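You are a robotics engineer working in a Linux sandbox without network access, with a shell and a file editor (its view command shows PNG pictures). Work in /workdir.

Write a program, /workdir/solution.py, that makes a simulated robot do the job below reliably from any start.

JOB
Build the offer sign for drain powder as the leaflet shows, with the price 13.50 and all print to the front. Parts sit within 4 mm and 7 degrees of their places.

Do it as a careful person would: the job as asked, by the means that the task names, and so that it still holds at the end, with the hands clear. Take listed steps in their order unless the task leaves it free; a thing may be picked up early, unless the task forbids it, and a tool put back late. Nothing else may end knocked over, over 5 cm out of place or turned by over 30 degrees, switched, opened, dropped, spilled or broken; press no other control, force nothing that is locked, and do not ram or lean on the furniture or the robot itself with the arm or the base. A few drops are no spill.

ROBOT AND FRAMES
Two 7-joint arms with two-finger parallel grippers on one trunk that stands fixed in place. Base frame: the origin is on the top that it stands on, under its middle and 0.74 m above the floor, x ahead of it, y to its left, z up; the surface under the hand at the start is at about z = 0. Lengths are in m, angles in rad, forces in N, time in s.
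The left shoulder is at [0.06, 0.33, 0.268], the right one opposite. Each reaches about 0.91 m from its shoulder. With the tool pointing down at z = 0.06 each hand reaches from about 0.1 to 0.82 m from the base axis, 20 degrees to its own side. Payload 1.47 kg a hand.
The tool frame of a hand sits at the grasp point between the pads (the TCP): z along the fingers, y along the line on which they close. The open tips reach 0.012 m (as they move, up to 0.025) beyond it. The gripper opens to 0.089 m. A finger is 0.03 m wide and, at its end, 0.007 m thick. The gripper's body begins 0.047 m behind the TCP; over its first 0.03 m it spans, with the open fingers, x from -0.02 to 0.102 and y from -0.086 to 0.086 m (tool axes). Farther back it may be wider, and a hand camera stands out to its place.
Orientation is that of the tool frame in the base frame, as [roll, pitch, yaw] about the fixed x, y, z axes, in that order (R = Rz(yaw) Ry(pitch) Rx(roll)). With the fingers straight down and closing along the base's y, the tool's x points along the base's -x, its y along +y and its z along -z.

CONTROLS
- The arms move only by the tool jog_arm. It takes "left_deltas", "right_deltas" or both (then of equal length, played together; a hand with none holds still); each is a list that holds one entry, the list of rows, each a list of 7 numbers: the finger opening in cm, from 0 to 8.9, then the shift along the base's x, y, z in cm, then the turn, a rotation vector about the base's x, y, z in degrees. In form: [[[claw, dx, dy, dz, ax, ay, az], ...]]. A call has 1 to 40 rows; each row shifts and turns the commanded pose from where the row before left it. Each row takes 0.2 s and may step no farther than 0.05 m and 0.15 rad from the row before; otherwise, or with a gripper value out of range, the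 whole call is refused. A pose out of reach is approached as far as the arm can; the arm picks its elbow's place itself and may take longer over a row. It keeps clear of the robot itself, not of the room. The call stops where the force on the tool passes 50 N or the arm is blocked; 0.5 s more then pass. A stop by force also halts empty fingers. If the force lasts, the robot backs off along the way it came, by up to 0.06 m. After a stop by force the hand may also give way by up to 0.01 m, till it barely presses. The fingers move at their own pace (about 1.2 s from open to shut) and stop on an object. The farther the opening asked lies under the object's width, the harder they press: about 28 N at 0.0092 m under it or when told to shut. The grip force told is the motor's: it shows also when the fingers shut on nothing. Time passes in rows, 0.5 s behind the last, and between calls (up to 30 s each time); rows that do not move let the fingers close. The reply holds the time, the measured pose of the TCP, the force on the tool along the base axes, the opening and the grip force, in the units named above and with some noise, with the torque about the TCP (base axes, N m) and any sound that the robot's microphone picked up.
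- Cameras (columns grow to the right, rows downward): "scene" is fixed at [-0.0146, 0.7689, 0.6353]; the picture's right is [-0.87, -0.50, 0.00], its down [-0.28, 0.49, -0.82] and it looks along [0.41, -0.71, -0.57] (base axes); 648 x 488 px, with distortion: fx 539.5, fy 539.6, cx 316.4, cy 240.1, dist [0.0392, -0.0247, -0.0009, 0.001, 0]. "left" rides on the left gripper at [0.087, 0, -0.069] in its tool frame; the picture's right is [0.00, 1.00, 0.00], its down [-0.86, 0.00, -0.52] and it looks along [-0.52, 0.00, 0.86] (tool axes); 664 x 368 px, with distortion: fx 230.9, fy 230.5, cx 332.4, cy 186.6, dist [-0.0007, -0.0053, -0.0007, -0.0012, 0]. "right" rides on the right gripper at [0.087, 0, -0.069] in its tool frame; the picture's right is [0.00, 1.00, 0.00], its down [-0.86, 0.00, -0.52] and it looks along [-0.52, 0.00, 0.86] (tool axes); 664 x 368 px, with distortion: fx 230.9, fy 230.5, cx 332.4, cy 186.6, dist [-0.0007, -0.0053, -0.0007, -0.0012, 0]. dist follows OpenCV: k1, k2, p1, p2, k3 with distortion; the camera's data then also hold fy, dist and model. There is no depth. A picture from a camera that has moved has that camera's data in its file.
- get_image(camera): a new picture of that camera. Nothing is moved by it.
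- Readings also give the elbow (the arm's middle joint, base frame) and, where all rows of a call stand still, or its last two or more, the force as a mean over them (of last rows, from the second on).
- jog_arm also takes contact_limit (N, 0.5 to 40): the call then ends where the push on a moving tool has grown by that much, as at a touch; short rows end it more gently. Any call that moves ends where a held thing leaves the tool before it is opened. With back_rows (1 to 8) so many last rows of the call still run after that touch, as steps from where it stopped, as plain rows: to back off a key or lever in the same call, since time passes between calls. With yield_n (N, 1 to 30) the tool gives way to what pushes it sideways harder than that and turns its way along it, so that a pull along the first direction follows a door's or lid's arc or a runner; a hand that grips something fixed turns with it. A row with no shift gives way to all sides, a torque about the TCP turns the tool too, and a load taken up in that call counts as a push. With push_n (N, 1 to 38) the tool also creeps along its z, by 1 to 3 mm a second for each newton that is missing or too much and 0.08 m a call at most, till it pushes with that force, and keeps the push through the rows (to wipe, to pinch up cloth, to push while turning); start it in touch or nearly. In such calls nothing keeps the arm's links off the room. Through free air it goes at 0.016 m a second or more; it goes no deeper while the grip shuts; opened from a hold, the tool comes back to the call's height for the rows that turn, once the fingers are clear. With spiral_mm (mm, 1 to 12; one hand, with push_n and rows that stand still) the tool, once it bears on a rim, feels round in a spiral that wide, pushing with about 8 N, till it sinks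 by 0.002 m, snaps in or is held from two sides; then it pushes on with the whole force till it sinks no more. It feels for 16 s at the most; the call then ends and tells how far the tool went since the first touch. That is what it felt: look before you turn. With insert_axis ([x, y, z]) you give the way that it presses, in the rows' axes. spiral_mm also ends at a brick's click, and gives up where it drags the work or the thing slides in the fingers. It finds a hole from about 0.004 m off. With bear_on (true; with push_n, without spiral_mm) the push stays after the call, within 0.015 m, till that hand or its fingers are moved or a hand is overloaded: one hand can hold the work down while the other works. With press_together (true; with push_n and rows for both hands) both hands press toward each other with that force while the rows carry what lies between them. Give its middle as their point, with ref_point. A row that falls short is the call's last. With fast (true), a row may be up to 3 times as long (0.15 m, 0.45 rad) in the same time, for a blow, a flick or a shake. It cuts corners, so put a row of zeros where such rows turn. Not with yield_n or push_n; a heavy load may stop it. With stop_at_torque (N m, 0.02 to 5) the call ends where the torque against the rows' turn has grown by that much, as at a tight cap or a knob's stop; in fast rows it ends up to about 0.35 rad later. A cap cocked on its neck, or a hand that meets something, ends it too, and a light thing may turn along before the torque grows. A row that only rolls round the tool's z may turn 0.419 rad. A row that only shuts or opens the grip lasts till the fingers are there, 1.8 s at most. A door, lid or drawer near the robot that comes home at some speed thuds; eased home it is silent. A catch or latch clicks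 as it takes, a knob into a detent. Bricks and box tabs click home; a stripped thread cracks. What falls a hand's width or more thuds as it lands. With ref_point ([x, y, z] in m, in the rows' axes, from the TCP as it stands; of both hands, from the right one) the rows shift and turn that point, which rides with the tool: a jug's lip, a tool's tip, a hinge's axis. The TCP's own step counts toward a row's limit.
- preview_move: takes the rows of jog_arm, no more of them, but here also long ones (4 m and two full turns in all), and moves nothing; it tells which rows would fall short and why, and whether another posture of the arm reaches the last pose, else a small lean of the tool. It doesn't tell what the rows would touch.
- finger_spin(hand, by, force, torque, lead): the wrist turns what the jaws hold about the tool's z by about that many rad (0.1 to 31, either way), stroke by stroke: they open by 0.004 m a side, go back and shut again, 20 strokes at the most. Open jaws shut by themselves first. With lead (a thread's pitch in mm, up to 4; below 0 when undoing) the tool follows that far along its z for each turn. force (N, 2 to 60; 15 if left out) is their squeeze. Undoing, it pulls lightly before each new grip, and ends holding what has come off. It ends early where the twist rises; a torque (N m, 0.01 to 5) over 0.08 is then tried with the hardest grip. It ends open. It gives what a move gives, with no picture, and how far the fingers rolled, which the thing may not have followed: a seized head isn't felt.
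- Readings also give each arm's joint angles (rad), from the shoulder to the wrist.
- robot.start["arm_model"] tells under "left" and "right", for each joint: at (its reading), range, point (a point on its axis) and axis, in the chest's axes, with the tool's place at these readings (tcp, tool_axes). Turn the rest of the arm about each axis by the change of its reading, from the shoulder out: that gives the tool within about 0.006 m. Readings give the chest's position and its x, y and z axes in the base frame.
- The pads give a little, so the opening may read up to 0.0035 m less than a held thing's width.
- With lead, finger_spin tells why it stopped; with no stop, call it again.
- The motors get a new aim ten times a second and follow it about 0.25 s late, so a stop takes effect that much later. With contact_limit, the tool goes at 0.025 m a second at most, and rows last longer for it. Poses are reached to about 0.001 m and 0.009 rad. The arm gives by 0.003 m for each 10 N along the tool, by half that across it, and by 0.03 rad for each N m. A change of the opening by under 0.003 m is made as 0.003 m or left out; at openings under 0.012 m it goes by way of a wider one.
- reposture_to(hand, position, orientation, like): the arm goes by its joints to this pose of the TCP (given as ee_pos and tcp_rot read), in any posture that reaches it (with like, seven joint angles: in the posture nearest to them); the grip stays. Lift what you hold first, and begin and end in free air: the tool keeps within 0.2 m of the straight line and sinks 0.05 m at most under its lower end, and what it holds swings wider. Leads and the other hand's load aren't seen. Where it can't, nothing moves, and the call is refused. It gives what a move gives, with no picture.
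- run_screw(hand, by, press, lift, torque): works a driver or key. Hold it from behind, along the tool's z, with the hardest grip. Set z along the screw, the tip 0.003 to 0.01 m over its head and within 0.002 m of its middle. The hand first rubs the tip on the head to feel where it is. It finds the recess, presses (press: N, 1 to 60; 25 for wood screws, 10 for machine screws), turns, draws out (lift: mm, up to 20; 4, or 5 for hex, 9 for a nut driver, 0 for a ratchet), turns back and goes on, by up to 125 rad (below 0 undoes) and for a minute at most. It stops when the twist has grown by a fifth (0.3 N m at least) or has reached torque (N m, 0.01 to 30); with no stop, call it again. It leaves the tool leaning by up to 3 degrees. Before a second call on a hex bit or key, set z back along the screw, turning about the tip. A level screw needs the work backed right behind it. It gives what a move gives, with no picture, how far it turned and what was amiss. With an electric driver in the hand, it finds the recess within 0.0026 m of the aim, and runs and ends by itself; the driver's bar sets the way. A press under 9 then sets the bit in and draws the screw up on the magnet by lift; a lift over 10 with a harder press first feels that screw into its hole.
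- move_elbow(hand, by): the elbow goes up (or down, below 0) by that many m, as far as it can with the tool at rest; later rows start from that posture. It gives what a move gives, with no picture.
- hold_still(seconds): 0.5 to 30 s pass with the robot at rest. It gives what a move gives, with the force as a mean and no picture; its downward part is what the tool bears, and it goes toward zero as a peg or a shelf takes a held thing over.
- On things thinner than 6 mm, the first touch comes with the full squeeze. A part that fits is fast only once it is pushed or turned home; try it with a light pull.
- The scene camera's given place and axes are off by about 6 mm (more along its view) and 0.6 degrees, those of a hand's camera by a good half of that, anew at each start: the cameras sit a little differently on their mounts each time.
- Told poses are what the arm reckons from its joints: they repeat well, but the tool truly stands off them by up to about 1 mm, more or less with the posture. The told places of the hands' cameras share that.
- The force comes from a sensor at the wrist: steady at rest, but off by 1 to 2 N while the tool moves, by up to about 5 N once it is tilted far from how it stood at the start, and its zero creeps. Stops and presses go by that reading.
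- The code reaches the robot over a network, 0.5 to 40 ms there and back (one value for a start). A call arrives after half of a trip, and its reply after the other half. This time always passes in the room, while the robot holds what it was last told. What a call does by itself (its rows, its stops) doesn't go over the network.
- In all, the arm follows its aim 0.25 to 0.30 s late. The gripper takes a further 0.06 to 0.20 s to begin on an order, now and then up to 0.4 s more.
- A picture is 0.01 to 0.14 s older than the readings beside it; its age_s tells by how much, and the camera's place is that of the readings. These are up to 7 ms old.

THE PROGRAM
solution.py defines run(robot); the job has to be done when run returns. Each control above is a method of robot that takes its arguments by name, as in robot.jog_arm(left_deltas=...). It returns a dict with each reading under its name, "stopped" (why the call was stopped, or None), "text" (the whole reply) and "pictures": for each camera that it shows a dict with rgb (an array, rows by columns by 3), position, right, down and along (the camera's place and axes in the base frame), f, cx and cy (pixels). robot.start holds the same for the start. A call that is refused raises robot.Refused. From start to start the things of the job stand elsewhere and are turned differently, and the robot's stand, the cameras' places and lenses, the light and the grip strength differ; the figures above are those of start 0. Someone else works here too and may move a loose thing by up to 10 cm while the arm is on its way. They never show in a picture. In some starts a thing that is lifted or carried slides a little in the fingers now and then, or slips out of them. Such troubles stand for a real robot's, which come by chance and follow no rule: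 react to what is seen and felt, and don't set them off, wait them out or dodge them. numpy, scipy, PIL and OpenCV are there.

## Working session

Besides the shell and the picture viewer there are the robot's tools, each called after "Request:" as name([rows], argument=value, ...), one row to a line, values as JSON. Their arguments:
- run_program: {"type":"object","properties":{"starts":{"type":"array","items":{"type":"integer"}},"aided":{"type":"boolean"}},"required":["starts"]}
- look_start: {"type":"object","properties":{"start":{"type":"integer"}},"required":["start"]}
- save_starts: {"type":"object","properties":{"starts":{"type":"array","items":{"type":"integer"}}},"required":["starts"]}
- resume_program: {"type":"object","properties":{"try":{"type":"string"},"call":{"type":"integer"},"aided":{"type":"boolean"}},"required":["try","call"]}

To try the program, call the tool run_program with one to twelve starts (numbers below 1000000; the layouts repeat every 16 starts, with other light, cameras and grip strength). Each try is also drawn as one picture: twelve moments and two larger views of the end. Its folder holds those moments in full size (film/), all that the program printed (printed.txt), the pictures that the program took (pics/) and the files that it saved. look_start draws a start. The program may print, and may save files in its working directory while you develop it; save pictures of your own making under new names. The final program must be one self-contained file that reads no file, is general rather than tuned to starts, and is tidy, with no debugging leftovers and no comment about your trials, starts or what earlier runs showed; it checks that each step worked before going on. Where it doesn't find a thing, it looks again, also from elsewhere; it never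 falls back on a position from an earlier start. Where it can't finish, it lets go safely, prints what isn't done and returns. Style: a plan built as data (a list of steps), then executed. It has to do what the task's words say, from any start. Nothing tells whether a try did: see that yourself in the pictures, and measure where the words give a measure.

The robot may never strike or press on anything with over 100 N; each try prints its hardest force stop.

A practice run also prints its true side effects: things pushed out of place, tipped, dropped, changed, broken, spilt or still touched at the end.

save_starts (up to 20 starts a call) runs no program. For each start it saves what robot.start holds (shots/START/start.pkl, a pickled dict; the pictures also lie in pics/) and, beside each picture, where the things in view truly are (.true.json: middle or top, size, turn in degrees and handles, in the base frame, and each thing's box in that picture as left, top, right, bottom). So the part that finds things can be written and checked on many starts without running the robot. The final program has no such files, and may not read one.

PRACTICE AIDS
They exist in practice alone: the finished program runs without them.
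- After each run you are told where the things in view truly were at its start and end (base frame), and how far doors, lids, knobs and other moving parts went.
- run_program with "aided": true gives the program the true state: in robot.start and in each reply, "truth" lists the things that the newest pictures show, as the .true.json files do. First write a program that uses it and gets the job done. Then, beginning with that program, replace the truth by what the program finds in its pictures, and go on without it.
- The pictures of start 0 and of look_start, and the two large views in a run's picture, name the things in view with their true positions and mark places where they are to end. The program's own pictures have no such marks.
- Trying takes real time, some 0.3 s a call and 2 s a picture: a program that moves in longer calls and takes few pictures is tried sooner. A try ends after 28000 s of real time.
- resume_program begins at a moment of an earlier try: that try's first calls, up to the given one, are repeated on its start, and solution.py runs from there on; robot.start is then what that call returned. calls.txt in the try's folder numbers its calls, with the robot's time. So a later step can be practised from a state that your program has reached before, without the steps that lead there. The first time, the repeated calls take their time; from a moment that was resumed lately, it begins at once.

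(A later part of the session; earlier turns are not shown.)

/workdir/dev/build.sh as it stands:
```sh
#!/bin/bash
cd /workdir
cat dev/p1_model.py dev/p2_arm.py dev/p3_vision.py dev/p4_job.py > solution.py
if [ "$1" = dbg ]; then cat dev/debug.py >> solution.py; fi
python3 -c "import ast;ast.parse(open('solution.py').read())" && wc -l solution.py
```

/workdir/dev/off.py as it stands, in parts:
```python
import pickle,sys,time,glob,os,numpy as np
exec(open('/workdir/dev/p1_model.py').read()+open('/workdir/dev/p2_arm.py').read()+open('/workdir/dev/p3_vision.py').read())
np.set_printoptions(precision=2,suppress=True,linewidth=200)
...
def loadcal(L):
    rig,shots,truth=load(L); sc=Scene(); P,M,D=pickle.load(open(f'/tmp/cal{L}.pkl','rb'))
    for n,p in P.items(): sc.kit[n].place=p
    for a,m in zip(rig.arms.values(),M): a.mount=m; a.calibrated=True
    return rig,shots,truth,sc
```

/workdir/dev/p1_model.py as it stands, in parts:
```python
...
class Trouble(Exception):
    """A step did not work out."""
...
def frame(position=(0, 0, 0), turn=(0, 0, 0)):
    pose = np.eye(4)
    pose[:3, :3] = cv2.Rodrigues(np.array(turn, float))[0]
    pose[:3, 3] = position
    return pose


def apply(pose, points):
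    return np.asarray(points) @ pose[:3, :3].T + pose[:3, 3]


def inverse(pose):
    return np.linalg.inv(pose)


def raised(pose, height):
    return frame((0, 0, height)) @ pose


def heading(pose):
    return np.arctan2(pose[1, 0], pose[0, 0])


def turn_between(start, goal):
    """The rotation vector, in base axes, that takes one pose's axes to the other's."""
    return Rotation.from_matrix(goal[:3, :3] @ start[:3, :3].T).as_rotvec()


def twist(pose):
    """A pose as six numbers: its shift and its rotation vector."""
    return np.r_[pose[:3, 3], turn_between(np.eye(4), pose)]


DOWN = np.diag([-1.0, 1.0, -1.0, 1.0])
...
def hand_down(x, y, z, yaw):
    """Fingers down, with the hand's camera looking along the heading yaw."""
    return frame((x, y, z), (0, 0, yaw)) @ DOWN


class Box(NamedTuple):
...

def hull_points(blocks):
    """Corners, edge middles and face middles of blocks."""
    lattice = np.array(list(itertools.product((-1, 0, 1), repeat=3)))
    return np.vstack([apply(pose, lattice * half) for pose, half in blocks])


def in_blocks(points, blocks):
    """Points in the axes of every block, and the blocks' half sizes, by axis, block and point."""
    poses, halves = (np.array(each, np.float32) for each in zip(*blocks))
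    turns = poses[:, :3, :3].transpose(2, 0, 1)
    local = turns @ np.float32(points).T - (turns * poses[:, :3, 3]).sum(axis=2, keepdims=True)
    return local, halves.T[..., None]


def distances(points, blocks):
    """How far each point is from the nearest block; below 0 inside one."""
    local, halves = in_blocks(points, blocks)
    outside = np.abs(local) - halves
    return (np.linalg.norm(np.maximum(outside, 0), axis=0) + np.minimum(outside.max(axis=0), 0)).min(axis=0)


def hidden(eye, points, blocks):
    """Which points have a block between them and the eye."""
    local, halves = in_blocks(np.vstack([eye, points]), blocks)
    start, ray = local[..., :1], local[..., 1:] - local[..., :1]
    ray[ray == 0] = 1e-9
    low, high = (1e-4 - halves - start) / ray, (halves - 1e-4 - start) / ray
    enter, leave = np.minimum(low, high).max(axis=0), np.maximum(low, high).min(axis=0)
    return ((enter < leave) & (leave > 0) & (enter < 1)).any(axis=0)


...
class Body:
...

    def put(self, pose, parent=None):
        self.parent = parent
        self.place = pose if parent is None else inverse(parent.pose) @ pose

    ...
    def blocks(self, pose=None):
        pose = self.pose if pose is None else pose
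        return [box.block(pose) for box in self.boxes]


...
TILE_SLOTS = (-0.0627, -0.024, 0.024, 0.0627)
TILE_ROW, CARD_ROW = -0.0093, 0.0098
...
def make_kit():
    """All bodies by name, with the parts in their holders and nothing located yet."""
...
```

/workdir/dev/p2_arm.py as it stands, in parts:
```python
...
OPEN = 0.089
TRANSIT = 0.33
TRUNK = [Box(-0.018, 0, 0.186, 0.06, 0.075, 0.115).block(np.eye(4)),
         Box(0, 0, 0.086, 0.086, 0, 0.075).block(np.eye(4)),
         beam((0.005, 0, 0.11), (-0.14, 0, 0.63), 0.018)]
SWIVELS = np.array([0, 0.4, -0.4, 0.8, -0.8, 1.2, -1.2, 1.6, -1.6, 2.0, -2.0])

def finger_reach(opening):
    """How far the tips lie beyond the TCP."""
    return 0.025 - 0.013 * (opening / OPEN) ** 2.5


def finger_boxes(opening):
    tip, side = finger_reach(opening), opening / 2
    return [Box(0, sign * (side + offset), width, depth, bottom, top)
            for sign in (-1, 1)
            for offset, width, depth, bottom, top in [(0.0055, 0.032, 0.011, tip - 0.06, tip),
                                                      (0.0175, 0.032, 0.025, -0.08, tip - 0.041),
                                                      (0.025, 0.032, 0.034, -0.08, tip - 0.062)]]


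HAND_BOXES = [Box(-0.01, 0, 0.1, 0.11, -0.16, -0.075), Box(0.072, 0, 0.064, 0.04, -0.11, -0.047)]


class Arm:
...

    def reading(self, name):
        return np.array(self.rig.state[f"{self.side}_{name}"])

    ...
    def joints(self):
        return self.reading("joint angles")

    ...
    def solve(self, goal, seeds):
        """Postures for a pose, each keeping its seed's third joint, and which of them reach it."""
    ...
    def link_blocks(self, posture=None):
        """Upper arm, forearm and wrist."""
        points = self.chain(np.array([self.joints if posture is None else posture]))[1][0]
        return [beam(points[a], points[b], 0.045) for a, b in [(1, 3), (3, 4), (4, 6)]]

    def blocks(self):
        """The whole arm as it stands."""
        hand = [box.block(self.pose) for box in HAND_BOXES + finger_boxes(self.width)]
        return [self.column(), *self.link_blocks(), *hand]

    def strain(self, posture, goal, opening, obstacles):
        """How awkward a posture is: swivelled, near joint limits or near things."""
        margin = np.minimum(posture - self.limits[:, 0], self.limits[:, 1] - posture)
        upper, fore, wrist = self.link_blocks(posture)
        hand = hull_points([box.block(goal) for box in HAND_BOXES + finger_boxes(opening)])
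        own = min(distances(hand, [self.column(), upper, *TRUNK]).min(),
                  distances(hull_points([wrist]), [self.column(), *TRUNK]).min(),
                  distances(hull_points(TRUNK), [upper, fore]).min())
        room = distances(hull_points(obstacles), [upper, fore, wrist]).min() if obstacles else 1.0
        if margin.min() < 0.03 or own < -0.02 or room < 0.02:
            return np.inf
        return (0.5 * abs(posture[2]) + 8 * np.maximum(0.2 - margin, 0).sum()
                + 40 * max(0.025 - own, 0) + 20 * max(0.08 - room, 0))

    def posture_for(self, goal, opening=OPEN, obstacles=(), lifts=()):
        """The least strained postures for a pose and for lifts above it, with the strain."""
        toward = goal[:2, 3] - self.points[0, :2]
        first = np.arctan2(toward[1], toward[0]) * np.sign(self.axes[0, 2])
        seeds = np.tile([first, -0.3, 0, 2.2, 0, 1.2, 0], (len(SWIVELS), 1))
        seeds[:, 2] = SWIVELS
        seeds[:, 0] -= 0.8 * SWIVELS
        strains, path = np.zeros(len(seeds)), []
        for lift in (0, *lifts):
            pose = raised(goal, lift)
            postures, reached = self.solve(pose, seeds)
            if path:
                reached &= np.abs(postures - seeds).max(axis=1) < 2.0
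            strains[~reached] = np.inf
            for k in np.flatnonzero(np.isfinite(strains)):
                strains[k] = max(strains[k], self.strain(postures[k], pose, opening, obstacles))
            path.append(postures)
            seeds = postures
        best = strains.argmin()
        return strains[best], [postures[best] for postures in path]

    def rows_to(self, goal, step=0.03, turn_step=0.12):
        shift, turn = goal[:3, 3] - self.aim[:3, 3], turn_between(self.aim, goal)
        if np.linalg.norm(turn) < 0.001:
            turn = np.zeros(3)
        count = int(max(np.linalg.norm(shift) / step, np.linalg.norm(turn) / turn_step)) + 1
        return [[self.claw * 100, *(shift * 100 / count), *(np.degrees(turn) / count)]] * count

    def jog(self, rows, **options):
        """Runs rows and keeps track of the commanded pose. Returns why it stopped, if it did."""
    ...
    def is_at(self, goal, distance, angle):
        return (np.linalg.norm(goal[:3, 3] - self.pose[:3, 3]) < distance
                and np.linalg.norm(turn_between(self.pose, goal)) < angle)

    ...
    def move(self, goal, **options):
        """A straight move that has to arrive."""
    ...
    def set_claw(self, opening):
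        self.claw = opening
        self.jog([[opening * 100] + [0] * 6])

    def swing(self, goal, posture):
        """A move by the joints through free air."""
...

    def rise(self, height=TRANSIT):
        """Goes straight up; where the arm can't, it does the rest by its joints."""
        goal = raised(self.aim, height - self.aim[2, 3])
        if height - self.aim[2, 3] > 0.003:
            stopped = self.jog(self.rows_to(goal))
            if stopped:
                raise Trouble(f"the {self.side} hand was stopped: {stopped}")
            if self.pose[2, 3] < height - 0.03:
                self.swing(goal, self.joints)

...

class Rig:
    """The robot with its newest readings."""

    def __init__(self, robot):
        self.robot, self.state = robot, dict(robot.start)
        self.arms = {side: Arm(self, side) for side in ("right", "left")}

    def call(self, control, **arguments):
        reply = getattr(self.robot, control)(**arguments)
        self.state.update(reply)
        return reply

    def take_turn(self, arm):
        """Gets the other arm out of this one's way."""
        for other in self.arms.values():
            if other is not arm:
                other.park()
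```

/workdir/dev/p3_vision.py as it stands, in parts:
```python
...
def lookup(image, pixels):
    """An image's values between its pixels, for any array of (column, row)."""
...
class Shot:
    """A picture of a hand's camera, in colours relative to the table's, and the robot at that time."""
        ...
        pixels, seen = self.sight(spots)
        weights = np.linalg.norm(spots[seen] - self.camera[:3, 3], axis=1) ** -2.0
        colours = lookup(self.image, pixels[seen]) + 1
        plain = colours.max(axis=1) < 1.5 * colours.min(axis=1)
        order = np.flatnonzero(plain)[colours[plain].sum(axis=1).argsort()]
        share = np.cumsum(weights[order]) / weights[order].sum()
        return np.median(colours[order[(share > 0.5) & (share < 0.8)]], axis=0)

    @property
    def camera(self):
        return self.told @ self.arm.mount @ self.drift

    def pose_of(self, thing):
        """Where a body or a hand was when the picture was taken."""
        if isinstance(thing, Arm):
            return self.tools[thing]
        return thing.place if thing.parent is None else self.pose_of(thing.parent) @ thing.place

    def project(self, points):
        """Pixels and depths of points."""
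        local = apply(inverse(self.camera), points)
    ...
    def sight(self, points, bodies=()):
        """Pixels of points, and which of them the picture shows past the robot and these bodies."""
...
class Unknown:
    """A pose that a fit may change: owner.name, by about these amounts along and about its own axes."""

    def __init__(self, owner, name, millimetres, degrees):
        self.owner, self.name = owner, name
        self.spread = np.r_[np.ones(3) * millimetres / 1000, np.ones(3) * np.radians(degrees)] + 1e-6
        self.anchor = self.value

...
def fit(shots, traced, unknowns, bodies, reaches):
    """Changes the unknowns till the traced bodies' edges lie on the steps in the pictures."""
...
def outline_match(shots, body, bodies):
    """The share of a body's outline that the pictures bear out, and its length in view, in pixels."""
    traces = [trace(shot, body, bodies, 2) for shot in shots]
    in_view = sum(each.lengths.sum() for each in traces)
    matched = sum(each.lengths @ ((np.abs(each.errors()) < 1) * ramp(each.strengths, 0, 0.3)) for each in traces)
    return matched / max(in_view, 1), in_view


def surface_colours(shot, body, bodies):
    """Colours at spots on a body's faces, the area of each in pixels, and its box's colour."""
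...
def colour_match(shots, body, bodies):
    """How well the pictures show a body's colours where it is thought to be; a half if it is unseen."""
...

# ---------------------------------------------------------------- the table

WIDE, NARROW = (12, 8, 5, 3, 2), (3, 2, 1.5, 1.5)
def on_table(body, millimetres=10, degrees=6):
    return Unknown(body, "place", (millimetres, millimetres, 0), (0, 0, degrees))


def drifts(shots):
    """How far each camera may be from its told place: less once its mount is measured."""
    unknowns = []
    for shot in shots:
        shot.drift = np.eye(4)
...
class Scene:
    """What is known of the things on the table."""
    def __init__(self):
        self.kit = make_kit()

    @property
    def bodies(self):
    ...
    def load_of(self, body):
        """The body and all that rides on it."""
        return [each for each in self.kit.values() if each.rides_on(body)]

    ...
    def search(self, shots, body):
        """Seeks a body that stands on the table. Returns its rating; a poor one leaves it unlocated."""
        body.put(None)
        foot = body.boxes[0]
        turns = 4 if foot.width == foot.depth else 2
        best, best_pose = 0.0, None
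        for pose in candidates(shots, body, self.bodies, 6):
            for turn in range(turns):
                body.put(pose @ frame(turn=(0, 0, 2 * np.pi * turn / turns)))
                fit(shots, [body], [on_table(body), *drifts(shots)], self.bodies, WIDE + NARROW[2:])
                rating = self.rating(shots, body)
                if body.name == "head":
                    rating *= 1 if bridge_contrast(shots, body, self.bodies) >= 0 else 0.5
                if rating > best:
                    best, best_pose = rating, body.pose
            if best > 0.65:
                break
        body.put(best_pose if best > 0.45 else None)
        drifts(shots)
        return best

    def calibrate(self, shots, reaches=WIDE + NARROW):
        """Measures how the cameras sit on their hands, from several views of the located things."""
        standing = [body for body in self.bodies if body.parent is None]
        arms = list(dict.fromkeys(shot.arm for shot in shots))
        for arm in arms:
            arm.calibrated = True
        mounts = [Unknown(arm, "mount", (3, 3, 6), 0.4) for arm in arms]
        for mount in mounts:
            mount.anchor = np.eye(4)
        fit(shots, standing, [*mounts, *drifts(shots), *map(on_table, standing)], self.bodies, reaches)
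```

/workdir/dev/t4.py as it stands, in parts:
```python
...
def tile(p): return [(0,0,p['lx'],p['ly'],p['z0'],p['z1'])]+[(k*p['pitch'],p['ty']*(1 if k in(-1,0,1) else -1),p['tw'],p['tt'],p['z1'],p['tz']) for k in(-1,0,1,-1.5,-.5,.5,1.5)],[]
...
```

```bash
cd /workdir && python3 - <<'EOF'
s=open('dev/p1_model.py').read()
a=s.index('def hull_points'); b=s.index('def in_blocks')
s=s[:a]+'''def edge_points(blocks, spacing=0.008):
    """Points along all edges of blocks."""
    points = []
    for pose, half in blocks:
        for axis in range(3):
            along = np.linspace(-1, 1, int(2 * half[axis] / spacing) + 2)
            sides = np.repeat([(-1.0, -1.0), (-1, 1), (1, -1), (1, 1)], len(along), axis=0)
            points.append(apply(pose, np.insert(sides, axis, np.tile(along, 4), axis=1) * half))
    return np.vstack(points)


'''+s[b:]
s=s.replace('''def hidden(eye''','''def gap_between(blocks, others, spacing=0.008):
    return min(distances(edge_points(blocks, spacing), others).min(),
               distances(edge_points(others, spacing), blocks).min())


def hidden(eye''')
s=s.replace('''def turn_between''','''def levelled(pose):
    """The pose set upright on the table."""
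    return frame((*pose[:2, 3], 0), (0, 0, heading(pose)))


def turn_between''')
s=s.replace('''    def put(self''','''    @property
    def size(self):
        return np.array([self.boxes[0].width, self.boxes[0].depth, self.boxes[0].top])

    def put(self''')
open('dev/p1_model.py','w').write(s)

s=open('dev/p2_arm.py').read()
a=s.index('    def blocks(self):'); b=s.index('    def rows_to')
s=s[:a]+'''    def blocks(self):
        """The whole arm as it stands."""
        return [self.column(), *self.link_blocks(), *hand_blocks(self.pose, self.width)]

    def strain(self, posture, hand, obstacles):
        """How awkward a posture is: swivelled, near joint limits, or near the robot or things."""
        margin = np.minimum(posture - self.limits[:, 0], self.limits[:, 1] - posture)
        if margin.min() < 0.05:
            return np.inf
        upper, fore, wrist = self.link_blocks(posture)
        own = min(distances(hand, [self.column(), upper, *TRUNK]).min(),
                  distances(edge_points([wrist], 0.04), [self.column(), *TRUNK]).min(),
                  distances(TRUNK_POINTS, [upper, fore]).min())
        room = distances(obstacles, [upper, fore, wrist]).min()
        if own < 0 or room < 0.02:
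            return np.inf
        return (0.5 * abs(posture[2]) + 6 * np.maximum(0.3 - margin, 0).sum()
                + 40 * max(0.04 - own, 0) + 20 * max(0.08 - room, 0))

    def postures_for(self, goals, obstacles=()):
        """The least strained postures for a row of poses near each other, and their worst strain."""
        toward = goals[0][:2, 3] - self.points[0, :2]
        seeds = np.tile([np.arctan2(toward[1], toward[0]), -0.3, 0, 2.2, 0, 1.2, 0], (len(SWIVELS), 1))
        seeds[:, 2] = SWIVELS
        obstacles = edge_points([self.other.column(), *obstacles], 0.03)
        strains, path = np.zeros(len(seeds)), []
        for goal in goals:
            postures, reached = self.solve(goal, seeds)
            if path:
                reached &= np.abs(postures - seeds).max(axis=1) < 1.5
            strains[~reached] = np.inf
            hand = edge_points(hand_blocks(goal, 0.04), 0.03)
            for k in np.flatnonzero(np.isfinite(strains)):
                strains[k] = max(strains[k], self.strain(postures[k], hand, obstacles))
            path.append(postures)
            seeds = postures
        best = strains.argmin()
        return [postures[best] for postures in path], strains[best]

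'''+s[b:]
s=s.replace('''HAND_BOXES = [Box(-0.01, 0, 0.1, 0.11, -0.16, -0.075), Box(0.072, 0, 0.064, 0.04, -0.11, -0.047)]
''','''def hand_blocks(pose, opening):
    """Gripper body, camera and fingers."""
    boxes = [Box(-0.01, 0, 0.1, 0.11, -0.16, -0.075), Box(0.072, 0, 0.064, 0.04, -0.11, -0.047)]
    tip, side = finger_reach(opening), opening / 2
    for offset, thickness, start, end in [(0.0055, 0.011, tip - 0.06, tip), (0.0175, 0.025, -0.08, tip - 0.041),
                                          (0.025, 0.034, -0.08, tip - 0.062)]:
        boxes += [Box(0, sign * (side + offset), 0.032, thickness, start, end) for sign in (-1, 1)]
    return [box.block(pose) for box in boxes]
''')
a=s.index('def finger_boxes'); b=s.index('def hand_blocks')
s=s[:a]+s[b:]
s=s.replace('SWIVELS = np.array([0, 0.4, -0.4, 0.8, -0.8, 1.2, -1.2, 1.6, -1.6, 2.0, -2.0])','TRUNK_POINTS = edge_points(TRUNK, 0.03)\nSWIVELS = np.array([0, 0.4, -0.4, 0.8, -0.8])')
s=s.replace('''    def reading(self, name):''','''    @property
    def other(self):
        return next(arm for arm in self.rig.arms.values() if arm is not self)

    def reading(self, name):''')
a=s.index('    def rise(self'); b=s.index('class Rig:')
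s=s[:a]+'''    def rise(self, height):
        """Goes straight up; where the arm can't, it does the rest by its joints."""
        goal = raised(self.aim, height - self.aim[2, 3])
        if height - self.aim[2, 3] > 0.003:
            stopped = self.jog(self.rows_to(goal))
            if stopped:
                raise Trouble(f"the {self.side} hand was stopped: {stopped}")
            if self.pose[2, 3] < height - 0.03:
                self.swing(goal, self.joints)

    def travel(self, goal, height):
        """Goes up to a height, across, and down to a pose in free air."""
        goals = [goal] if goal[2, 3] > height - 0.003 else [goal, at_height(goal, height)]
        postures, strain = self.postures_for(goals)
        if not np.isfinite(strain):
            raise Trouble(f"the {self.side} arm does not reach there")
        self.rise(height)
        for pose, posture in zip(goals[::-1], postures[::-1]):
            self.swing(pose, posture)


'''+s[b:]
a=s.index('    def take_turn')
s=s[:a].rstrip()+'\n'
s=s.replace('TRANSIT = 0.33\n','')
open('dev/p2_arm.py','w').write(s)
s=open('dev/p1_model.py').read()
s=s.replace('''def heading''','''def at_height(pose, height):
    return raised(pose, height - pose[2, 3])


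def heading''')
open('dev/p1_model.py','w').write(s)

s=open('dev/p3_vision.py').read()
s=s.replace('''# ---------------------------------------------------------------- the table
''','''GLYPHS = """
    ..####.. ...##... .#####.. .#####.. .######. ######## ..####..
    .##..##. ..###... .#...##. .#...##. .##..... ......## .##..##.
    .##..##. ...##... .....##. .....##. .##..... .....##. .##..##.
    ##....## ...##... .....##. .....##. .#####.. .....##. .##..##.
    ##....## ...##... ....##.. ..####.. .....##. ....##.. ..####..
    ##....## ...##... ....##.. .....##. ......## ....##.. .##..##.
    ##....## ...##... ...##... ......## ......## ...##... ##....##
    .##..##. ...##... ..##.... ......## ......## ...##... ##....##
    .##..##. ...##... .##..... .#...##. .#...##. ..##.... .##..##.
    ..####.. ..####.. .######. .#####.. .#####.. ..##.... ..####..
"""
FIGURES = "0123578"


def standardised(patch):
    """A patch of print without its shading from top to bottom, scaled to unit length."""
    rows = np.arange(len(patch))
    patch = patch - np.polyval(np.polyfit(rows, patch.mean(axis=1), 1), rows)[:, None]
    return np.float32(patch / (np.linalg.norm(patch) + 1e-9))


def figure_scores(shot, tile, bodies):
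    """How like each of the figures a tile's front is; None if the picture doesn't show it well."""
    pose = shot.pose_of(tile)
    z, x = np.mgrid[0.0635:0.018:-0.001, -0.0135:0.014:0.001]
    pixels, seen = shot.sight(apply(pose, np.c_[x.ravel(), np.full(x.size, -0.0026), z.ravel()]), bodies)
    pixels = pixels.reshape(*x.shape, 2)
    if seen.mean() < 0.9 or cv2.contourArea(np.float32(pixels[[0, 0, -1, -1], [0, -1, -1, 0]])) < 120:
        return None
    ink = -np.log(lookup(shot.image, pixels)[..., 1] + 0.05)
    cells = np.array([[[mark == "#" for mark in row] for row in line.split()] for line in GLYPHS.split("\\n")[1:-1]])
    scores = []
    for glyph in np.float32(cells.transpose(1, 0, 2)):
        shape = standardised(cv2.GaussianBlur(cv2.resize(glyph, (22, 40)), (0, 0), 1.5))
        scores.append(max((standardised(ink[row:row + 40, column:column + 22]) * shape).sum()
                          for row in range(7) for column in range(7)))
    return np.array(scores)


# ---------------------------------------------------------------- the table
''')
s=s.replace('''    return Unknown(body, "place", (millimetres, millimetres, 0), (0, 0, degrees))
''','''    return Unknown(body, "place", (millimetres, millimetres, 0), (0, 0, degrees))


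def near_table(body):
    """Leaves room for the error of the arm that carries the camera."""
    return Unknown(body, "place", (3, 3, 0.7), (0.12, 0.12, 2), levelled(body.place))
''')
s=s.replace('''    def __init__(self, owner, name, millimetres, degrees):''','''    def __init__(self, owner, name, millimetres, degrees, anchor=None):''').replace('self.anchor = self.value','self.anchor = self.value if anchor is None else anchor')
s=s.replace('''        mounts = [Unknown(arm, "mount", (3, 3, 6), 0.4) for arm in arms]
        for mount in mounts:
            mount.anchor = np.eye(4)
''','''        mounts = [Unknown(arm, "mount", (3, 3, 6), 0.4, np.eye(4)) for arm in arms]
''')
s=s.replace('''        self.kit = make_kit()
''','''        self.kit = make_kit()
        self.wobbly = []
''')
s+='''
    def follow(self, shot, root):
        """Fits a thing that stands on the table to a new picture. Returns whether it is about where it was."""
        bodies, load = self.bodies, self.load_of(root)
        loose = [body for body in self.wobbly if body in load]
        before = [(body, body.place) for body in (root, *loose)]
        fit([shot], [root, *loose], [near_table(root)], bodies, (5, 3, 2))
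        unknowns = [near_table(root)] + [Unknown(body, "place", 0.4, (0.6, 0.6, 1.5)) for body in loose]
        fit([shot], [root, *loose], unknowns, bodies, NARROW)
        matches, lengths = np.transpose([outline_match([shot], body, bodies) for body in (root, *loose)])
        if lengths.sum() > 60 and matches @ lengths > 0.6 * lengths.sum() and colour_match([shot], root, bodies) > 0.45:
            return True
        for body, place in before:
            body.place = place
        return False

    def rename(self, body, name):
        self.kit[name] = self.kit.pop(body.name)
        body.name = name

    def read_figures(self, shot):
        """Names the tiles after their print. Returns whether that was clear."""
        tiles = self.load_of(self.kit["figure holder"])[1:]
        scores = [figure_scores(shot, tile, self.bodies) for tile in tiles]
        if any(each is None for each in scores):
            return False
        rows, columns = linear_sum_assignment(scores, maximize=True)
        if np.array(scores)[rows, columns].min() < 0.45:
            return False
        for row, column in zip(rows, columns):
            self.rename(tiles[row], f"figure {FIGURES[column]}")
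        return True

    def read_cards(self, shots):
        """Names the brown card for drain powder and the blue one for floor cleaner. Returns whether that was clear."""
        cards = [body for body in self.bodies if body.boxes[0].colour == "printed"]
        warmth = []
        for card in cards:
            colours, areas, _ = map(np.concatenate, zip(*[surface_colours(shot, card, self.bodies) for shot in shots]))
            warmth.append(areas @ np.log((colours[:, 0] + 0.02) / (colours[:, 2] + 0.02)) / (areas.sum() + 20))
        if np.ptp(warmth) < 0.25:
            return False
        for k, name in zip(np.argsort(warmth), ("floor cleaner card", "drain powder card")):
            self.rename(cards[k], name)
        return True
'''
open('dev/p3_vision.py','w').write(s)
EOF
cat > dev/p4_job.py <<'EOF'


# ---------------------------------------------------------------- the job

class Fitting(NamedTuple):
    """Where a part goes: its foot in the host's frame, and how deep the two overlap there."""
    part: str
    host: str
    seat: tuple
    depth: float


GRIP_DEPTH = 0.006
OVERVIEWS = [(0.32, 0.27, -180), (0.25, 0.1, 0)]
FURTHER_VIEWS = [(0.42, 0.1, -180), (0.3, 0.45, 0), (0.3, 0.2, -90), (0.3, 0.2, 90), (0.25, 0.55, -180)]
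BASE_VIEWS = [(0.24, -270), (0.19, -180), (0.17, -90)]
RIM_TRIES = [(0, 0), (0, 0), (1.5, 0), (-1.5, 0), (0, 1.2), (0, -1.2), (3, 0), (-3, 0)]


def opening_for(part):
    return part.size[1] + 0.024


def holds_for(part):
    """Ways to take a part by its faces, as the tool's pose in its frame, with a cost; cheapest first."""
    width, _, height = part.size
    holds = []
    for pitch, shift, flip in itertools.product((0, 15, 30, 40), (0, 0.012, -0.012, 0.03, -0.03), (0, np.pi)):
        if abs(shift) <= max(width / 2 - 0.02, 0):
            hold = frame((shift, 0, height - GRIP_DEPTH), (0, 0, flip)) @ DOWN @ frame(turn=(0, np.radians(pitch), 0))
            holds.append((pitch / 20 + 25 * abs(shift), hold))
    return sorted(holds, key=lambda each: each[0])


class Job:
    def __init__(self, robot):
        self.rig, self.scene = Rig(robot), Scene()
        self.arms, self.kit = list(self.rig.arms.values()), self.scene.kit

    # ------------------------------------------------------------ getting about

    def held_by(self, arm):
        return next((body for body in self.kit.values() if body.parent is arm), None)

    def obstacles(self, but=None):
        return [block for body in self.scene.bodies if body is not but and body.root.parent is None
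                for block in body.blocks()]

    def clear_height(self, pose, part=None, hold=None):
        """The height of the TCP at which a hand, and the part it holds so, pass just over all things."""
        hand = hand_blocks(pose, 0) + (part.blocks(pose @ inverse(hold)) if part else [])
        tallest = max([0.13] + [edge_points([block], 1)[:, 2].max() for block in self.obstacles(part)])
        return tallest + 0.02 + pose[2, 3] - edge_points(hand, 1)[:, 2].min()

    def travel(self, arm, goal):
        """Takes a hand with its load over all things to a pose, once the other hand is out of the way."""
        self.park(arm.other)
        self.cross(arm, goal)

    def cross(self, arm, goal):
        part = self.held_by(arm)
        load = (part, inverse(part.place)) if part else ()
        arm.travel(goal, max(self.clear_height(pose, *load) for pose in (arm.pose, goal)) + 0.07)

    def park(self, arm):
        goal = hand_down(0.27, arm.sign * 0.57, 0.4, -np.pi / 2)
        if not arm.is_at(goal, 0.01, 0.1):
            self.cross(arm, goal)

    # ------------------------------------------------------------ looking

    def look(self, arm):
        return Shot(self.rig.call("get_image", camera=arm.side)["pictures"][arm.side], arm)

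    def looks(self, views):
        """A picture from each pair of arm and pose that can be reached."""
        for arm, pose in views:
            if np.isfinite(arm.postures_for([pose])[1]):
                self.travel(arm, pose)
                yield self.look(arm)

    def overviews(self, arms, spots):
        return [(arm, hand_down(x, arm.sign * y, 0.4, np.radians(yaw))) for arm in arms for x, y, yaw in spots]

    def views_round(self, arm, spot):
        """Views of a spot on the table from four sides."""
        poses = [hand_down(*spot[:2], 0.38, yaw) @ frame((0.08, 0, 0)) for yaw in np.radians([-180, 0, -90, 90])]
        return [(each, pose) for each in (arm, arm.other) for pose in poses]

    def find(self, body, shots, views):
        """Locates a body in the pictures at hand or, failing that, in new ones from the views."""
        more = self.looks(views)
        while len(shots) < 2 or self.scene.search(shots, body) < FOUND:
            shot = next(more, None)
            if shot is None:
                raise Trouble(f"the {body.name} is not to be found")
            shots = [*shots[-2:], shot]

    def survey(self):
        """Finds all things and measures both cameras' mounts."""
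        base, shots = self.kit["base"], []
        for arm in self.arms:
            arm.rise(0.33)
        for arm in self.arms:
            own = list(self.looks(self.overviews([arm], OVERVIEWS)))
            self.find(base, own, self.overviews([arm], FURTHER_VIEWS))
            x, y = base.pose[:2, 3]
            own += self.looks([(arm, hand_down(x, y, z, np.radians(yaw))) for z, yaw in BASE_VIEWS])
            self.scene.calibrate(own)
            shots += own
        for name in ("head", "card holder", "figure holder", "post holder"):
            self.find(self.kit[name], shots, self.overviews(self.arms[::-1], FURTHER_VIEWS))
        self.scene.calibrate(shots, NARROW)
        self.read_print(self.kit["card holder"], lambda shot: self.scene.read_cards([shot]), shots)
        self.read_print(self.kit["figure holder"], self.scene.read_figures)

    def front_views(self, body, height=0.03):
        """Views of a body's print, with the nearer arm first."""
        arms = sorted(self.arms, key=lambda arm: -arm.sign * body.pose[1, 3])
        views = []
        for arm, slope, side in itertools.product(arms, (42, 30), (0, 25, -25)):
            pose = (body.pose @ frame((0, 0, height), (0, 0, np.radians(90 + side))) @ DOWN
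                    @ frame(turn=(0, np.radians(25 - slope), 0)) @ frame((0.033, 0, -0.22)))
            views.append((arm, raised(pose, max(self.clear_height(pose) - pose[2, 3], 0))))
        return views

    def read_print(self, holder, read, shots=()):
        if any(read(shot) for shot in shots):
            return
        for shot in self.looks(self.front_views(holder)):
            if not self.scene.follow(shot, holder):
                self.find_again(shot.arm, holder)
            elif read(shot):
                return
        raise Trouble(f"the print in the {holder.name} cannot be read")

    def find_again(self, arm, root):
        """Looks round for a thing that is not where it was."""
        views = self.views_round(arm, root.pose[:3, 3]) + self.overviews(self.arms, OVERVIEWS + FURTHER_VIEWS)
        self.find(root, [], views)

    # ------------------------------------------------------------ taking

    def choose_hold(self, part, seat):
        """The arm and the hold that serve best both where the part is and at its seat."""
        things, opening = self.obstacles(part), opening_for(part)
        best, choice = np.inf, None
        for cost, hold in holds_for(part):
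            ends = [part.pose @ hold, seat @ hold]
            if cost >= best:
                break
            gap = min(gap_between(hand_blocks(pose, opening), things) for pose in ends)
            if gap < 0.002:
                continue
            for arm in self.arms:
                total = cost + 100 * max(0.012 - gap, 0)
                for pose in ends:
                    top = self.clear_height(pose, part, hold) + 0.07
                    if total < best:
                        heights = np.linspace(pose[2, 3], top, 4)
                        total += arm.postures_for([at_height(pose, z) for z in heights], things)[1]
                if total < best:
                    best, choice = total, (arm, hold)
        if choice is None:
            raise Trouble(f"no hand reaches the {part.name}")
        return choice

    def take(self, part, seat):
        """Picks a part up and returns the arm that holds it."""
        arm, hold = self.choose_hold(part, seat)
        root = part.root
        above = at_height(part.pose @ hold, self.clear_height(part.pose @ hold))
        self.travel(arm, above)
        arm.set_claw(opening_for(part))
        for lift in (0.04, 0):
            if not self.scene.follow(self.look(arm), root):
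                self.find_again(arm, root)
                raise Trouble(f"the {root.name} has been moved")
            goal = raised(part.pose @ hold, lift)
            arm.move(at_height(goal, arm.aim[2, 3]))
            arm.move(goal, **({} if lift else {"contact_limit": 6}))
        arm.set_claw(0)
        if not max(part.size[1] - 0.004, 0.001) < arm.width < part.size[1] + 0.002:
            raise Trouble(f"the fingers did not close on the {part.name}")
        off = twist(hold @ inverse(arm.pose) @ part.pose) * (1, 0, 1, 0, 1, 0)
        part.put(arm.pose @ inverse(hold) @ frame(off[:3], off[3:]), arm)
        self.look(arm)
        arm.move(raised(arm.aim, 0.035), contact_limit=12)
        return arm

    # ------------------------------------------------------------ fitting

    def sight_host(self, arm, part, host):
        shot = self.look(arm)
        if not self.scene.follow(shot, host.root):
            self.find_again(arm, host.root)
            raise Trouble(f"the {host.root.name} has been moved")

    def insert(self, arm, part, host, fitting):
        """Brings a held part over its seat and lowers it home."""
        def tool_at(height, aside=(0, 0)):
            return host.pose @ frame(np.add(fitting.seat, (*aside, height))) @ inverse(part.place)

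        blind = part.name == "head"
        high = at_height(tool_at(0), self.clear_height(tool_at(0), part, inverse(part.place)))
        side = -0.09 * np.sign(high[0, 1]) if blind else 0
        self.travel(arm, high @ frame((0, side, 0)))
        self.sight_host(arm, part, host)
        arm.move(at_height(tool_at(0), arm.aim[2, 3]))
        for aside in np.array(RIM_TRIES) / 1000:
            arm.move(tool_at(fitting.depth + 0.01))
            if not blind:
                self.sight_host(arm, part, host)
            arm.move(tool_at(fitting.depth + 0.005, aside))
            arm.jog(arm.rows_to(tool_at(-0.001, aside), step=0.001), contact_limit=4)
            if (inverse(host.pose) @ part.pose)[2, 3] - fitting.seat[2] < fitting.depth - 0.006:
                return
        raise Trouble(f"the {part.name} does not go in")

    def assemble(self, fitting):
        part, host = self.kit[fitting.part], self.kit[fitting.host]
        for _ in range(4):
            try:
                arm = part.parent if isinstance(part.parent, Arm) else self.take(part, host.pose @ frame(fitting.seat))
                self.insert(arm, part, host, fitting)
                break
            except Trouble as trouble:
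                print(f"{trouble}; trying again")
                for arm in self.arms:
                    if not self.held_by(arm) and arm.claw == 0:
                        arm.set_claw(opening_for(part))
        else:
            raise Trouble("it failed four times")
        arm.set_claw(opening_for(part))
        part.parent, part.place = host, frame(fitting.seat)
        if part.name in ("post", "head"):
            self.scene.wobbly.append(part)
        arm.move(raised(arm.aim, 0.05))
        self.scene.follow(self.look(arm), host.root)

    def inspect(self):
        sign = self.kit["base"]
        shot = next(self.looks(self.front_views(sign, 0.15)))
        self.scene.follow(shot, sign)

    def finish(self):
        for arm in self.arms:
            self.park(arm)


PRICE = "1350"
FITTINGS = [Fitting("drain powder card", "base", (0, -0.04, 0.014), 0.0105),
            Fitting("post", "base", (0, 0.012, 0.014), 0.028),
            Fitting("head", "post", (0, 0, 0.1), 0.02),
            *(Fitting(f"figure {figure}", "head", (x, TILE_ROW, 0.026), 0.014) for figure, x in zip(PRICE, TILE_SLOTS)),
            Fitting("offer card", "head", (0, CARD_ROW, 0.024), 0.016)]
PLAN = [("find the parts", Job.survey, ()),
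        *((f"fit the {fitting.part}", Job.assemble, (fitting,)) for fitting in FITTINGS),
        ("check the sign", Job.inspect, ())]


def run(robot):
    job = Job(robot)
    for done, (task, action, arguments) in enumerate(PLAN):
        try:
            action(job, *arguments)
        except Trouble as trouble:
            print(f"Stopped, as {trouble}. Not done: {', '.join(step[0] for step in PLAN[done:])}.")
            break
        print(f"Done: {task}.")
    job.finish()
EOF
sed -i 's/^WIDE, NARROW = \(.*\)$/WIDE, NARROW = \1\nFOUND = 0.45/; s/best > 0.45/best >= FOUND/' dev/p3_vision.py
cat > dev/debug.py <<'EOF'


# ======== DEBUG
import pickle, time
np.set_printoptions(precision=1, suppress=True, linewidth=200)
TN = {'base': 'sign base', 'head': 'sign head', 'post': 'sign post', **{f'figure {d}': f'figure {w} tile' for d, w in zip('0123578', 'zero one two three five seven eight'.split())}}
_call = Rig.call
def call(self, control, **a):
    self.n = getattr(self, 'n', 0) + 1
    r = _call(self, control, **a)
    if r.get('stopped'):
        print(f'   [{self.n}] {control} STOP {r["stopped"]}', [np.array(r.get(f'{s}_wrist_force', [0])) for s in self.arms])
    txt = r.get('text', '')
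    for line in txt.split('\n'):
        if 'sound' in line.lower(): print(f'   [{self.n}]', line)
    return r
Rig.call = call
def versus(job, body):
    t = {t['name']: t for t in job.rig.state.get('truth', [])}.get(TN.get(body.name, body.name))
    if not t or not body.located: return ''
    c = apply(body.pose, (0, 0, t['size'][2] / 2))
    return f"{body.name} err {(c - t['centre']) * 1000} yaw {(np.degrees(heading(body.pose)) - t['yaw'] + 90) % 180 - 90:.1f} tilt {t['tilt']}"
_look = Job.look
def look(self, arm):
    global JOB
    JOB = self
    s = _look(self, arm)
    ref = lambda p: None if p is None else p.name if isinstance(p, Body) else p.side
    pickle.dump({'pic': s.lens, 'state': {k: v for k, v in self.rig.state.items() if k != 'pictures'}, 'side': arm.side,
                 'kit': [(b.name, b.boxes, b.slots, ref(b.parent), b.place) for b in self.kit.values()], 'wobbly': [b.name for b in self.scene.wobbly],
                 'mounts': {a.side: (a.mount, a.calibrated) for a in self.arms}}, open(f's{self.rig.n:03d}.pkl', 'wb'))
    h = self.held_by(arm)
    if h: print(f'   [{self.rig.n}] held', versus(self, h), 'w', arm.width)
    return s
Job.look = look
_follow = Scene.follow
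def follow(self, shot, root):
    p = root.pose; ok = _follow(self, shot, root)
    print(f'   [{JOB.rig.n}] follow', ok, root.name, 'by', (root.pose - p)[:3, 3] * 1000, *[f'{outline_match([shot], b, self.bodies)[0]:.2f} {versus(JOB, b)} |' for b in [root] + [w for w in self.wobbly if w.root is root]])
    return ok
Scene.follow = follow
_search = Scene.search
def search(self, shots, body):
    r = _search(self, shots, body); print(f'   [{JOB.rig.n}] search {body.name} {r:.2f}', versus(JOB, body)); return r
Scene.search = search
_choose = Job.choose_hold
def choose(self, part, seat):
    arm, hold = _choose(self, part, seat); print(f'   [{self.rig.n}] hold', part.name, arm.side, 'shift', hold[0, 3], 'tool z', hold[:3, 2], 'x', hold[:3, 0]); return arm, hold
Job.choose_hold = choose
_insert = Job.insert
def insert(self, arm, part, host, fitting, *a):
    _insert(self, arm, part, host, fitting, *a)
    print(f'   [{self.rig.n}] in', ((inverse(host.pose) @ part.pose)[:3, 3] - fitting.seat) * 1000, 'F', arm.reading('wrist_force'), 't', self.rig.state['t'])
Job.insert = insert
EOF
dev/build.sh dbg
cat > dev/k3.py <<'EOF'
exec(open('/workdir/dev/off.py').read()+open('/workdir/dev/p4_job.py').read())
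for L in map(int,sys.argv[1:]):
    rig,shots,truth,sc=loadcal(L); job=Job.__new__(Job); job.rig,job.scene,job.kit,job.arms=rig,sc,sc.kit,list(rig.arms.values())
    t0=time.time()
    out=[sum(sc.read_cards([s]) for s in shots.values()), [b.place[0,3] for n,b in sc.kit.items() if n.startswith('drain')]]
    for k,d in enumerate('5820317'): sc.rename(sc.kit[f'tile {k}'],f'figure {d}')
    out.append(next((i for i,(a,p) in enumerate(job.front_views(sc.kit['figure holder'])) if np.isfinite(a.postures_for([p])[1])),None))
    for f in FITTINGS:
        part,host=sc.kit[f.part],sc.kit[f.host]
        try:
            arm,hold=job.choose_hold(part,host.pose@frame(f.seat))
            st=[arm.postures_for([p])[1] for p in (part.pose@hold,host.pose@frame(f.seat)@hold)]
            out.append(f"{arm.side[0]}{'+' if hold[0,0]<0 else '-'} s{hold[0,3]*1000:.0f} p{np.degrees(np.arccos(-hold[2,2])):.0f} {st[0]:.1f}/{st[1]:.1f}")
        except Trouble: out.append('NONE')
        part.parent,part.place=host,frame(f.seat)
    out.append(next((i for i,(a,p) in enumerate(job.front_views(sc.kit['base'],.15)) if np.isfinite(a.postures_for([p])[1])),None))
    print(L,f'{time.time()-t0:.0f}s',*out,sep=' | ')
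EOF
export OMP_NUM_THREADS=1; python3 dev/k3.py 0 1 2 3 4 5 6 7 > /tmp/o1 & python3 dev/k3.py 8 9 10 11 12 13 14 15 > /tmp/o2; wait; cat /tmp/o1 /tmp/o2 | sed 's/np.float64//'
```

```text
1226 solution.py
0 | 2s | 8 | [(-0.06)] | 0 | r+ s0 p0 0.0/0.0 | r+ s0 p0 0.0/0.0 | l- s0 p0 0.0/0.0 | l+ s0 p0 0.0/0.0 | l+ s0 p0 0.0/0.0 | l+ s0 p0 0.4/0.0 | l+ s0 p0 0.0/0.0 | r+ s0 p0 0.0/0.0 | 0
1 | 2s | 8 | [(-0.06)] | 0 | l+ s0 p0 0.0/0.0 | r+ s0 p0 0.7/0.0 | l+ s0 p0 0.0/0.0 | l+ s0 p0 0.0/0.0 | l+ s0 p0 0.0/0.0 | l+ s0 p0 0.0/0.0 | l- s0 p15 0.7/0.0 | r+ s0 p0 0.0/0.0 | 0
2 | 3s | 7 | [(-0.06)] | 0 | l- s-12 p0 0.0/0.0 | l+ s0 p0 0.9/0.0 | l+ s-30 p0 0.2/0.0 | r+ s0 p0 0.0/0.0 | l+ s0 p0 0.0/0.0 | r+ s0 p0 0.0/0.0 | l+ s0 p0 0.0/0.0 | r+ s0 p0 0.0/0.0 | 0
3 | 2s | 7 | [(-0.06)] | 0 | r+ s0 p0 0.8/0.0 | r+ s0 p0 0.0/0.0 | l- s0 p0 0.2/0.0 | l+ s0 p0 0.0/0.0 | l+ s0 p0 0.0/0.0 | l+ s0 p0 0.0/0.0 | l+ s0 p0 0.0/0.0 | r+ s0 p0 0.0/0.0 | 0
4 | 2s | 8 | [(-0.06)] | 0 | r- s0 p0 0.0/0.0 | r+ s0 p0 0.0/0.0 | l+ s0 p0 0.2/0.0 | l+ s0 p0 0.0/0.0 | l+ s0 p0 0.0/0.0 | l+ s0 p0 0.0/0.0 | l+ s0 p0 0.0/0.0 | r+ s0 p0 0.0/0.0 | 0
5 | 3s | 7 | [(-0.06)] | 0 | r+ s0 p0 0.0/0.2 | r+ s0 p0 0.0/0.0 | l- s0 p30 0.0/0.0 | r+ s0 p0 0.0/0.0 | r+ s0 p0 0.0/0.0 | r+ s0 p0 0.0/0.0 | l+ s0 p0 0.0/0.0 | r+ s0 p0 0.0/0.0 | 0
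6 | 4s | 8 | [(-0.06)] | 1 | l+ s0 p0 0.0/0.0 | r- s0 p0 0.3/0.0 | l+ s0 p0 1.4/0.0 | l+ s0 p0 0.0/0.0 | l+ s0 p0 0.0/0.0 | l- s0 p0 0.9/0.0 | l- s0 p0 0.8/0.0 | r+ s0 p0 0.0/0.0 | 0
7 | 2s | 8 | [(-0.06)] | 0 | l+ s0 p0 0.0/0.0 | r+ s0 p0 0.0/0.0 | l+ s0 p0 0.5/0.0 | r+ s0 p0 0.0/0.0 | l+ s0 p0 0.0/0.0 | l+ s0 p0 0.0/0.0 | l+ s0 p0 0.0/0.0 | r- s0 p0 0.1/0.0 | 0
8 | 2s | 8 | [(-0.06)] | 0 | l+ s0 p0 0.0/0.0 | r- s0 p0 0.4/0.0 | l+ s0 p0 0.2/0.0 | l+ s0 p0 0.0/0.0 | l+ s0 p0 0.0/0.0 | l- s0 p0 1.2/0.0 | r- s0 p15 0.1/0.1 | r+ s0 p0 0.0/0.0 | 0
9 | 2s | 8 | [(-0.06)] | 2 | r+ s0 p0 0.0/0.0 | r+ s0 p0 0.0/0.0 | l+ s-12 p0 0.3/0.0 | l- s0 p0 0.0/0.0 | l+ s0 p0 0.0/0.0 | l- s0 p15 0.0/0.0 | r+ s0 p0 0.0/0.0 | r+ s0 p0 0.0/0.0 | 0
10 | 2s | 8 | [(-0.06)] | 0 | l+ s0 p0 0.0/0.0 | r+ s0 p0 0.0/0.0 | l+ s0 p0 0.5/0.0 | l+ s0 p0 0.0/0.0 | l+ s0 p0 0.0/0.0 | l+ s0 p0 0.1/0.0 | l+ s0 p0 0.0/0.0 | r+ s0 p0 0.0/0.0 | 0
11 | 5s | 7 | [(-0.06)] | 0 | l- s-30 p0 0.0/0.0 | r+ s0 p0 1.2/0.0 | l- s30 p0 0.7/0.0 | r+ s0 p0 0.0/0.0 | r+ s0 p0 0.0/0.0 | r+ s0 p0 0.2/0.0 | l- s0 p0 0.0/0.0 | r+ s0 p0 0.0/0.0 | 0
12 | 2s | 8 | [(-0.06)] | 0 | r+ s0 p0 0.0/0.0 | r- s0 p0 0.1/0.0 | l- s0 p0 0.4/0.0 | l+ s0 p0 0.0/0.0 | l+ s0 p0 0.0/0.0 | l+ s0 p0 0.0/0.0 | l+ s0 p0 0.0/0.0 | r+ s0 p0 0.0/0.0 | 0
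13 | 5s | 5 | [(-0.06)] | 0 | r+ s0 p0 0.0/0.8 | r+ s0 p0 0.0/0.0 | r+ s0 p30 0.4/0.0 | r+ s0 p0 0.0/0.0 | r+ s0 p0 0.0/0.0 | r+ s0 p0 0.0/0.0 | r+ s0 p0 0.0/0.0 | r+ s0 p0 0.0/0.0 | 0
14 | 3s | 8 | [(-0.06)] | 4 | r+ s0 p0 0.0/0.0 | r+ s0 p0 0.6/0.0 | l- s0 p0 0.0/0.0 | l+ s0 p0 0.8/0.0 | l+ s0 p0 0.7/0.0 | l- s0 p30 0.2/0.0 | r+ s0 p15 0.0/0.0 | r+ s0 p0 0.0/0.0 | 0
15 | 3s | 7 | [(-0.06)] | 0 | r+ s0 p0 0.0/0.0 | l+ s0 p0 0.0/0.0 | l- s12 p0 1.3/0.0 | r+ s0 p0 0.0/0.0 | l+ s0 p0 0.0/0.0 | l+ s0 p0 0.0/0.0 | l+ s0 p0 0.0/0.0 | r+ s0 p0 0.0/0.0 | 0
```

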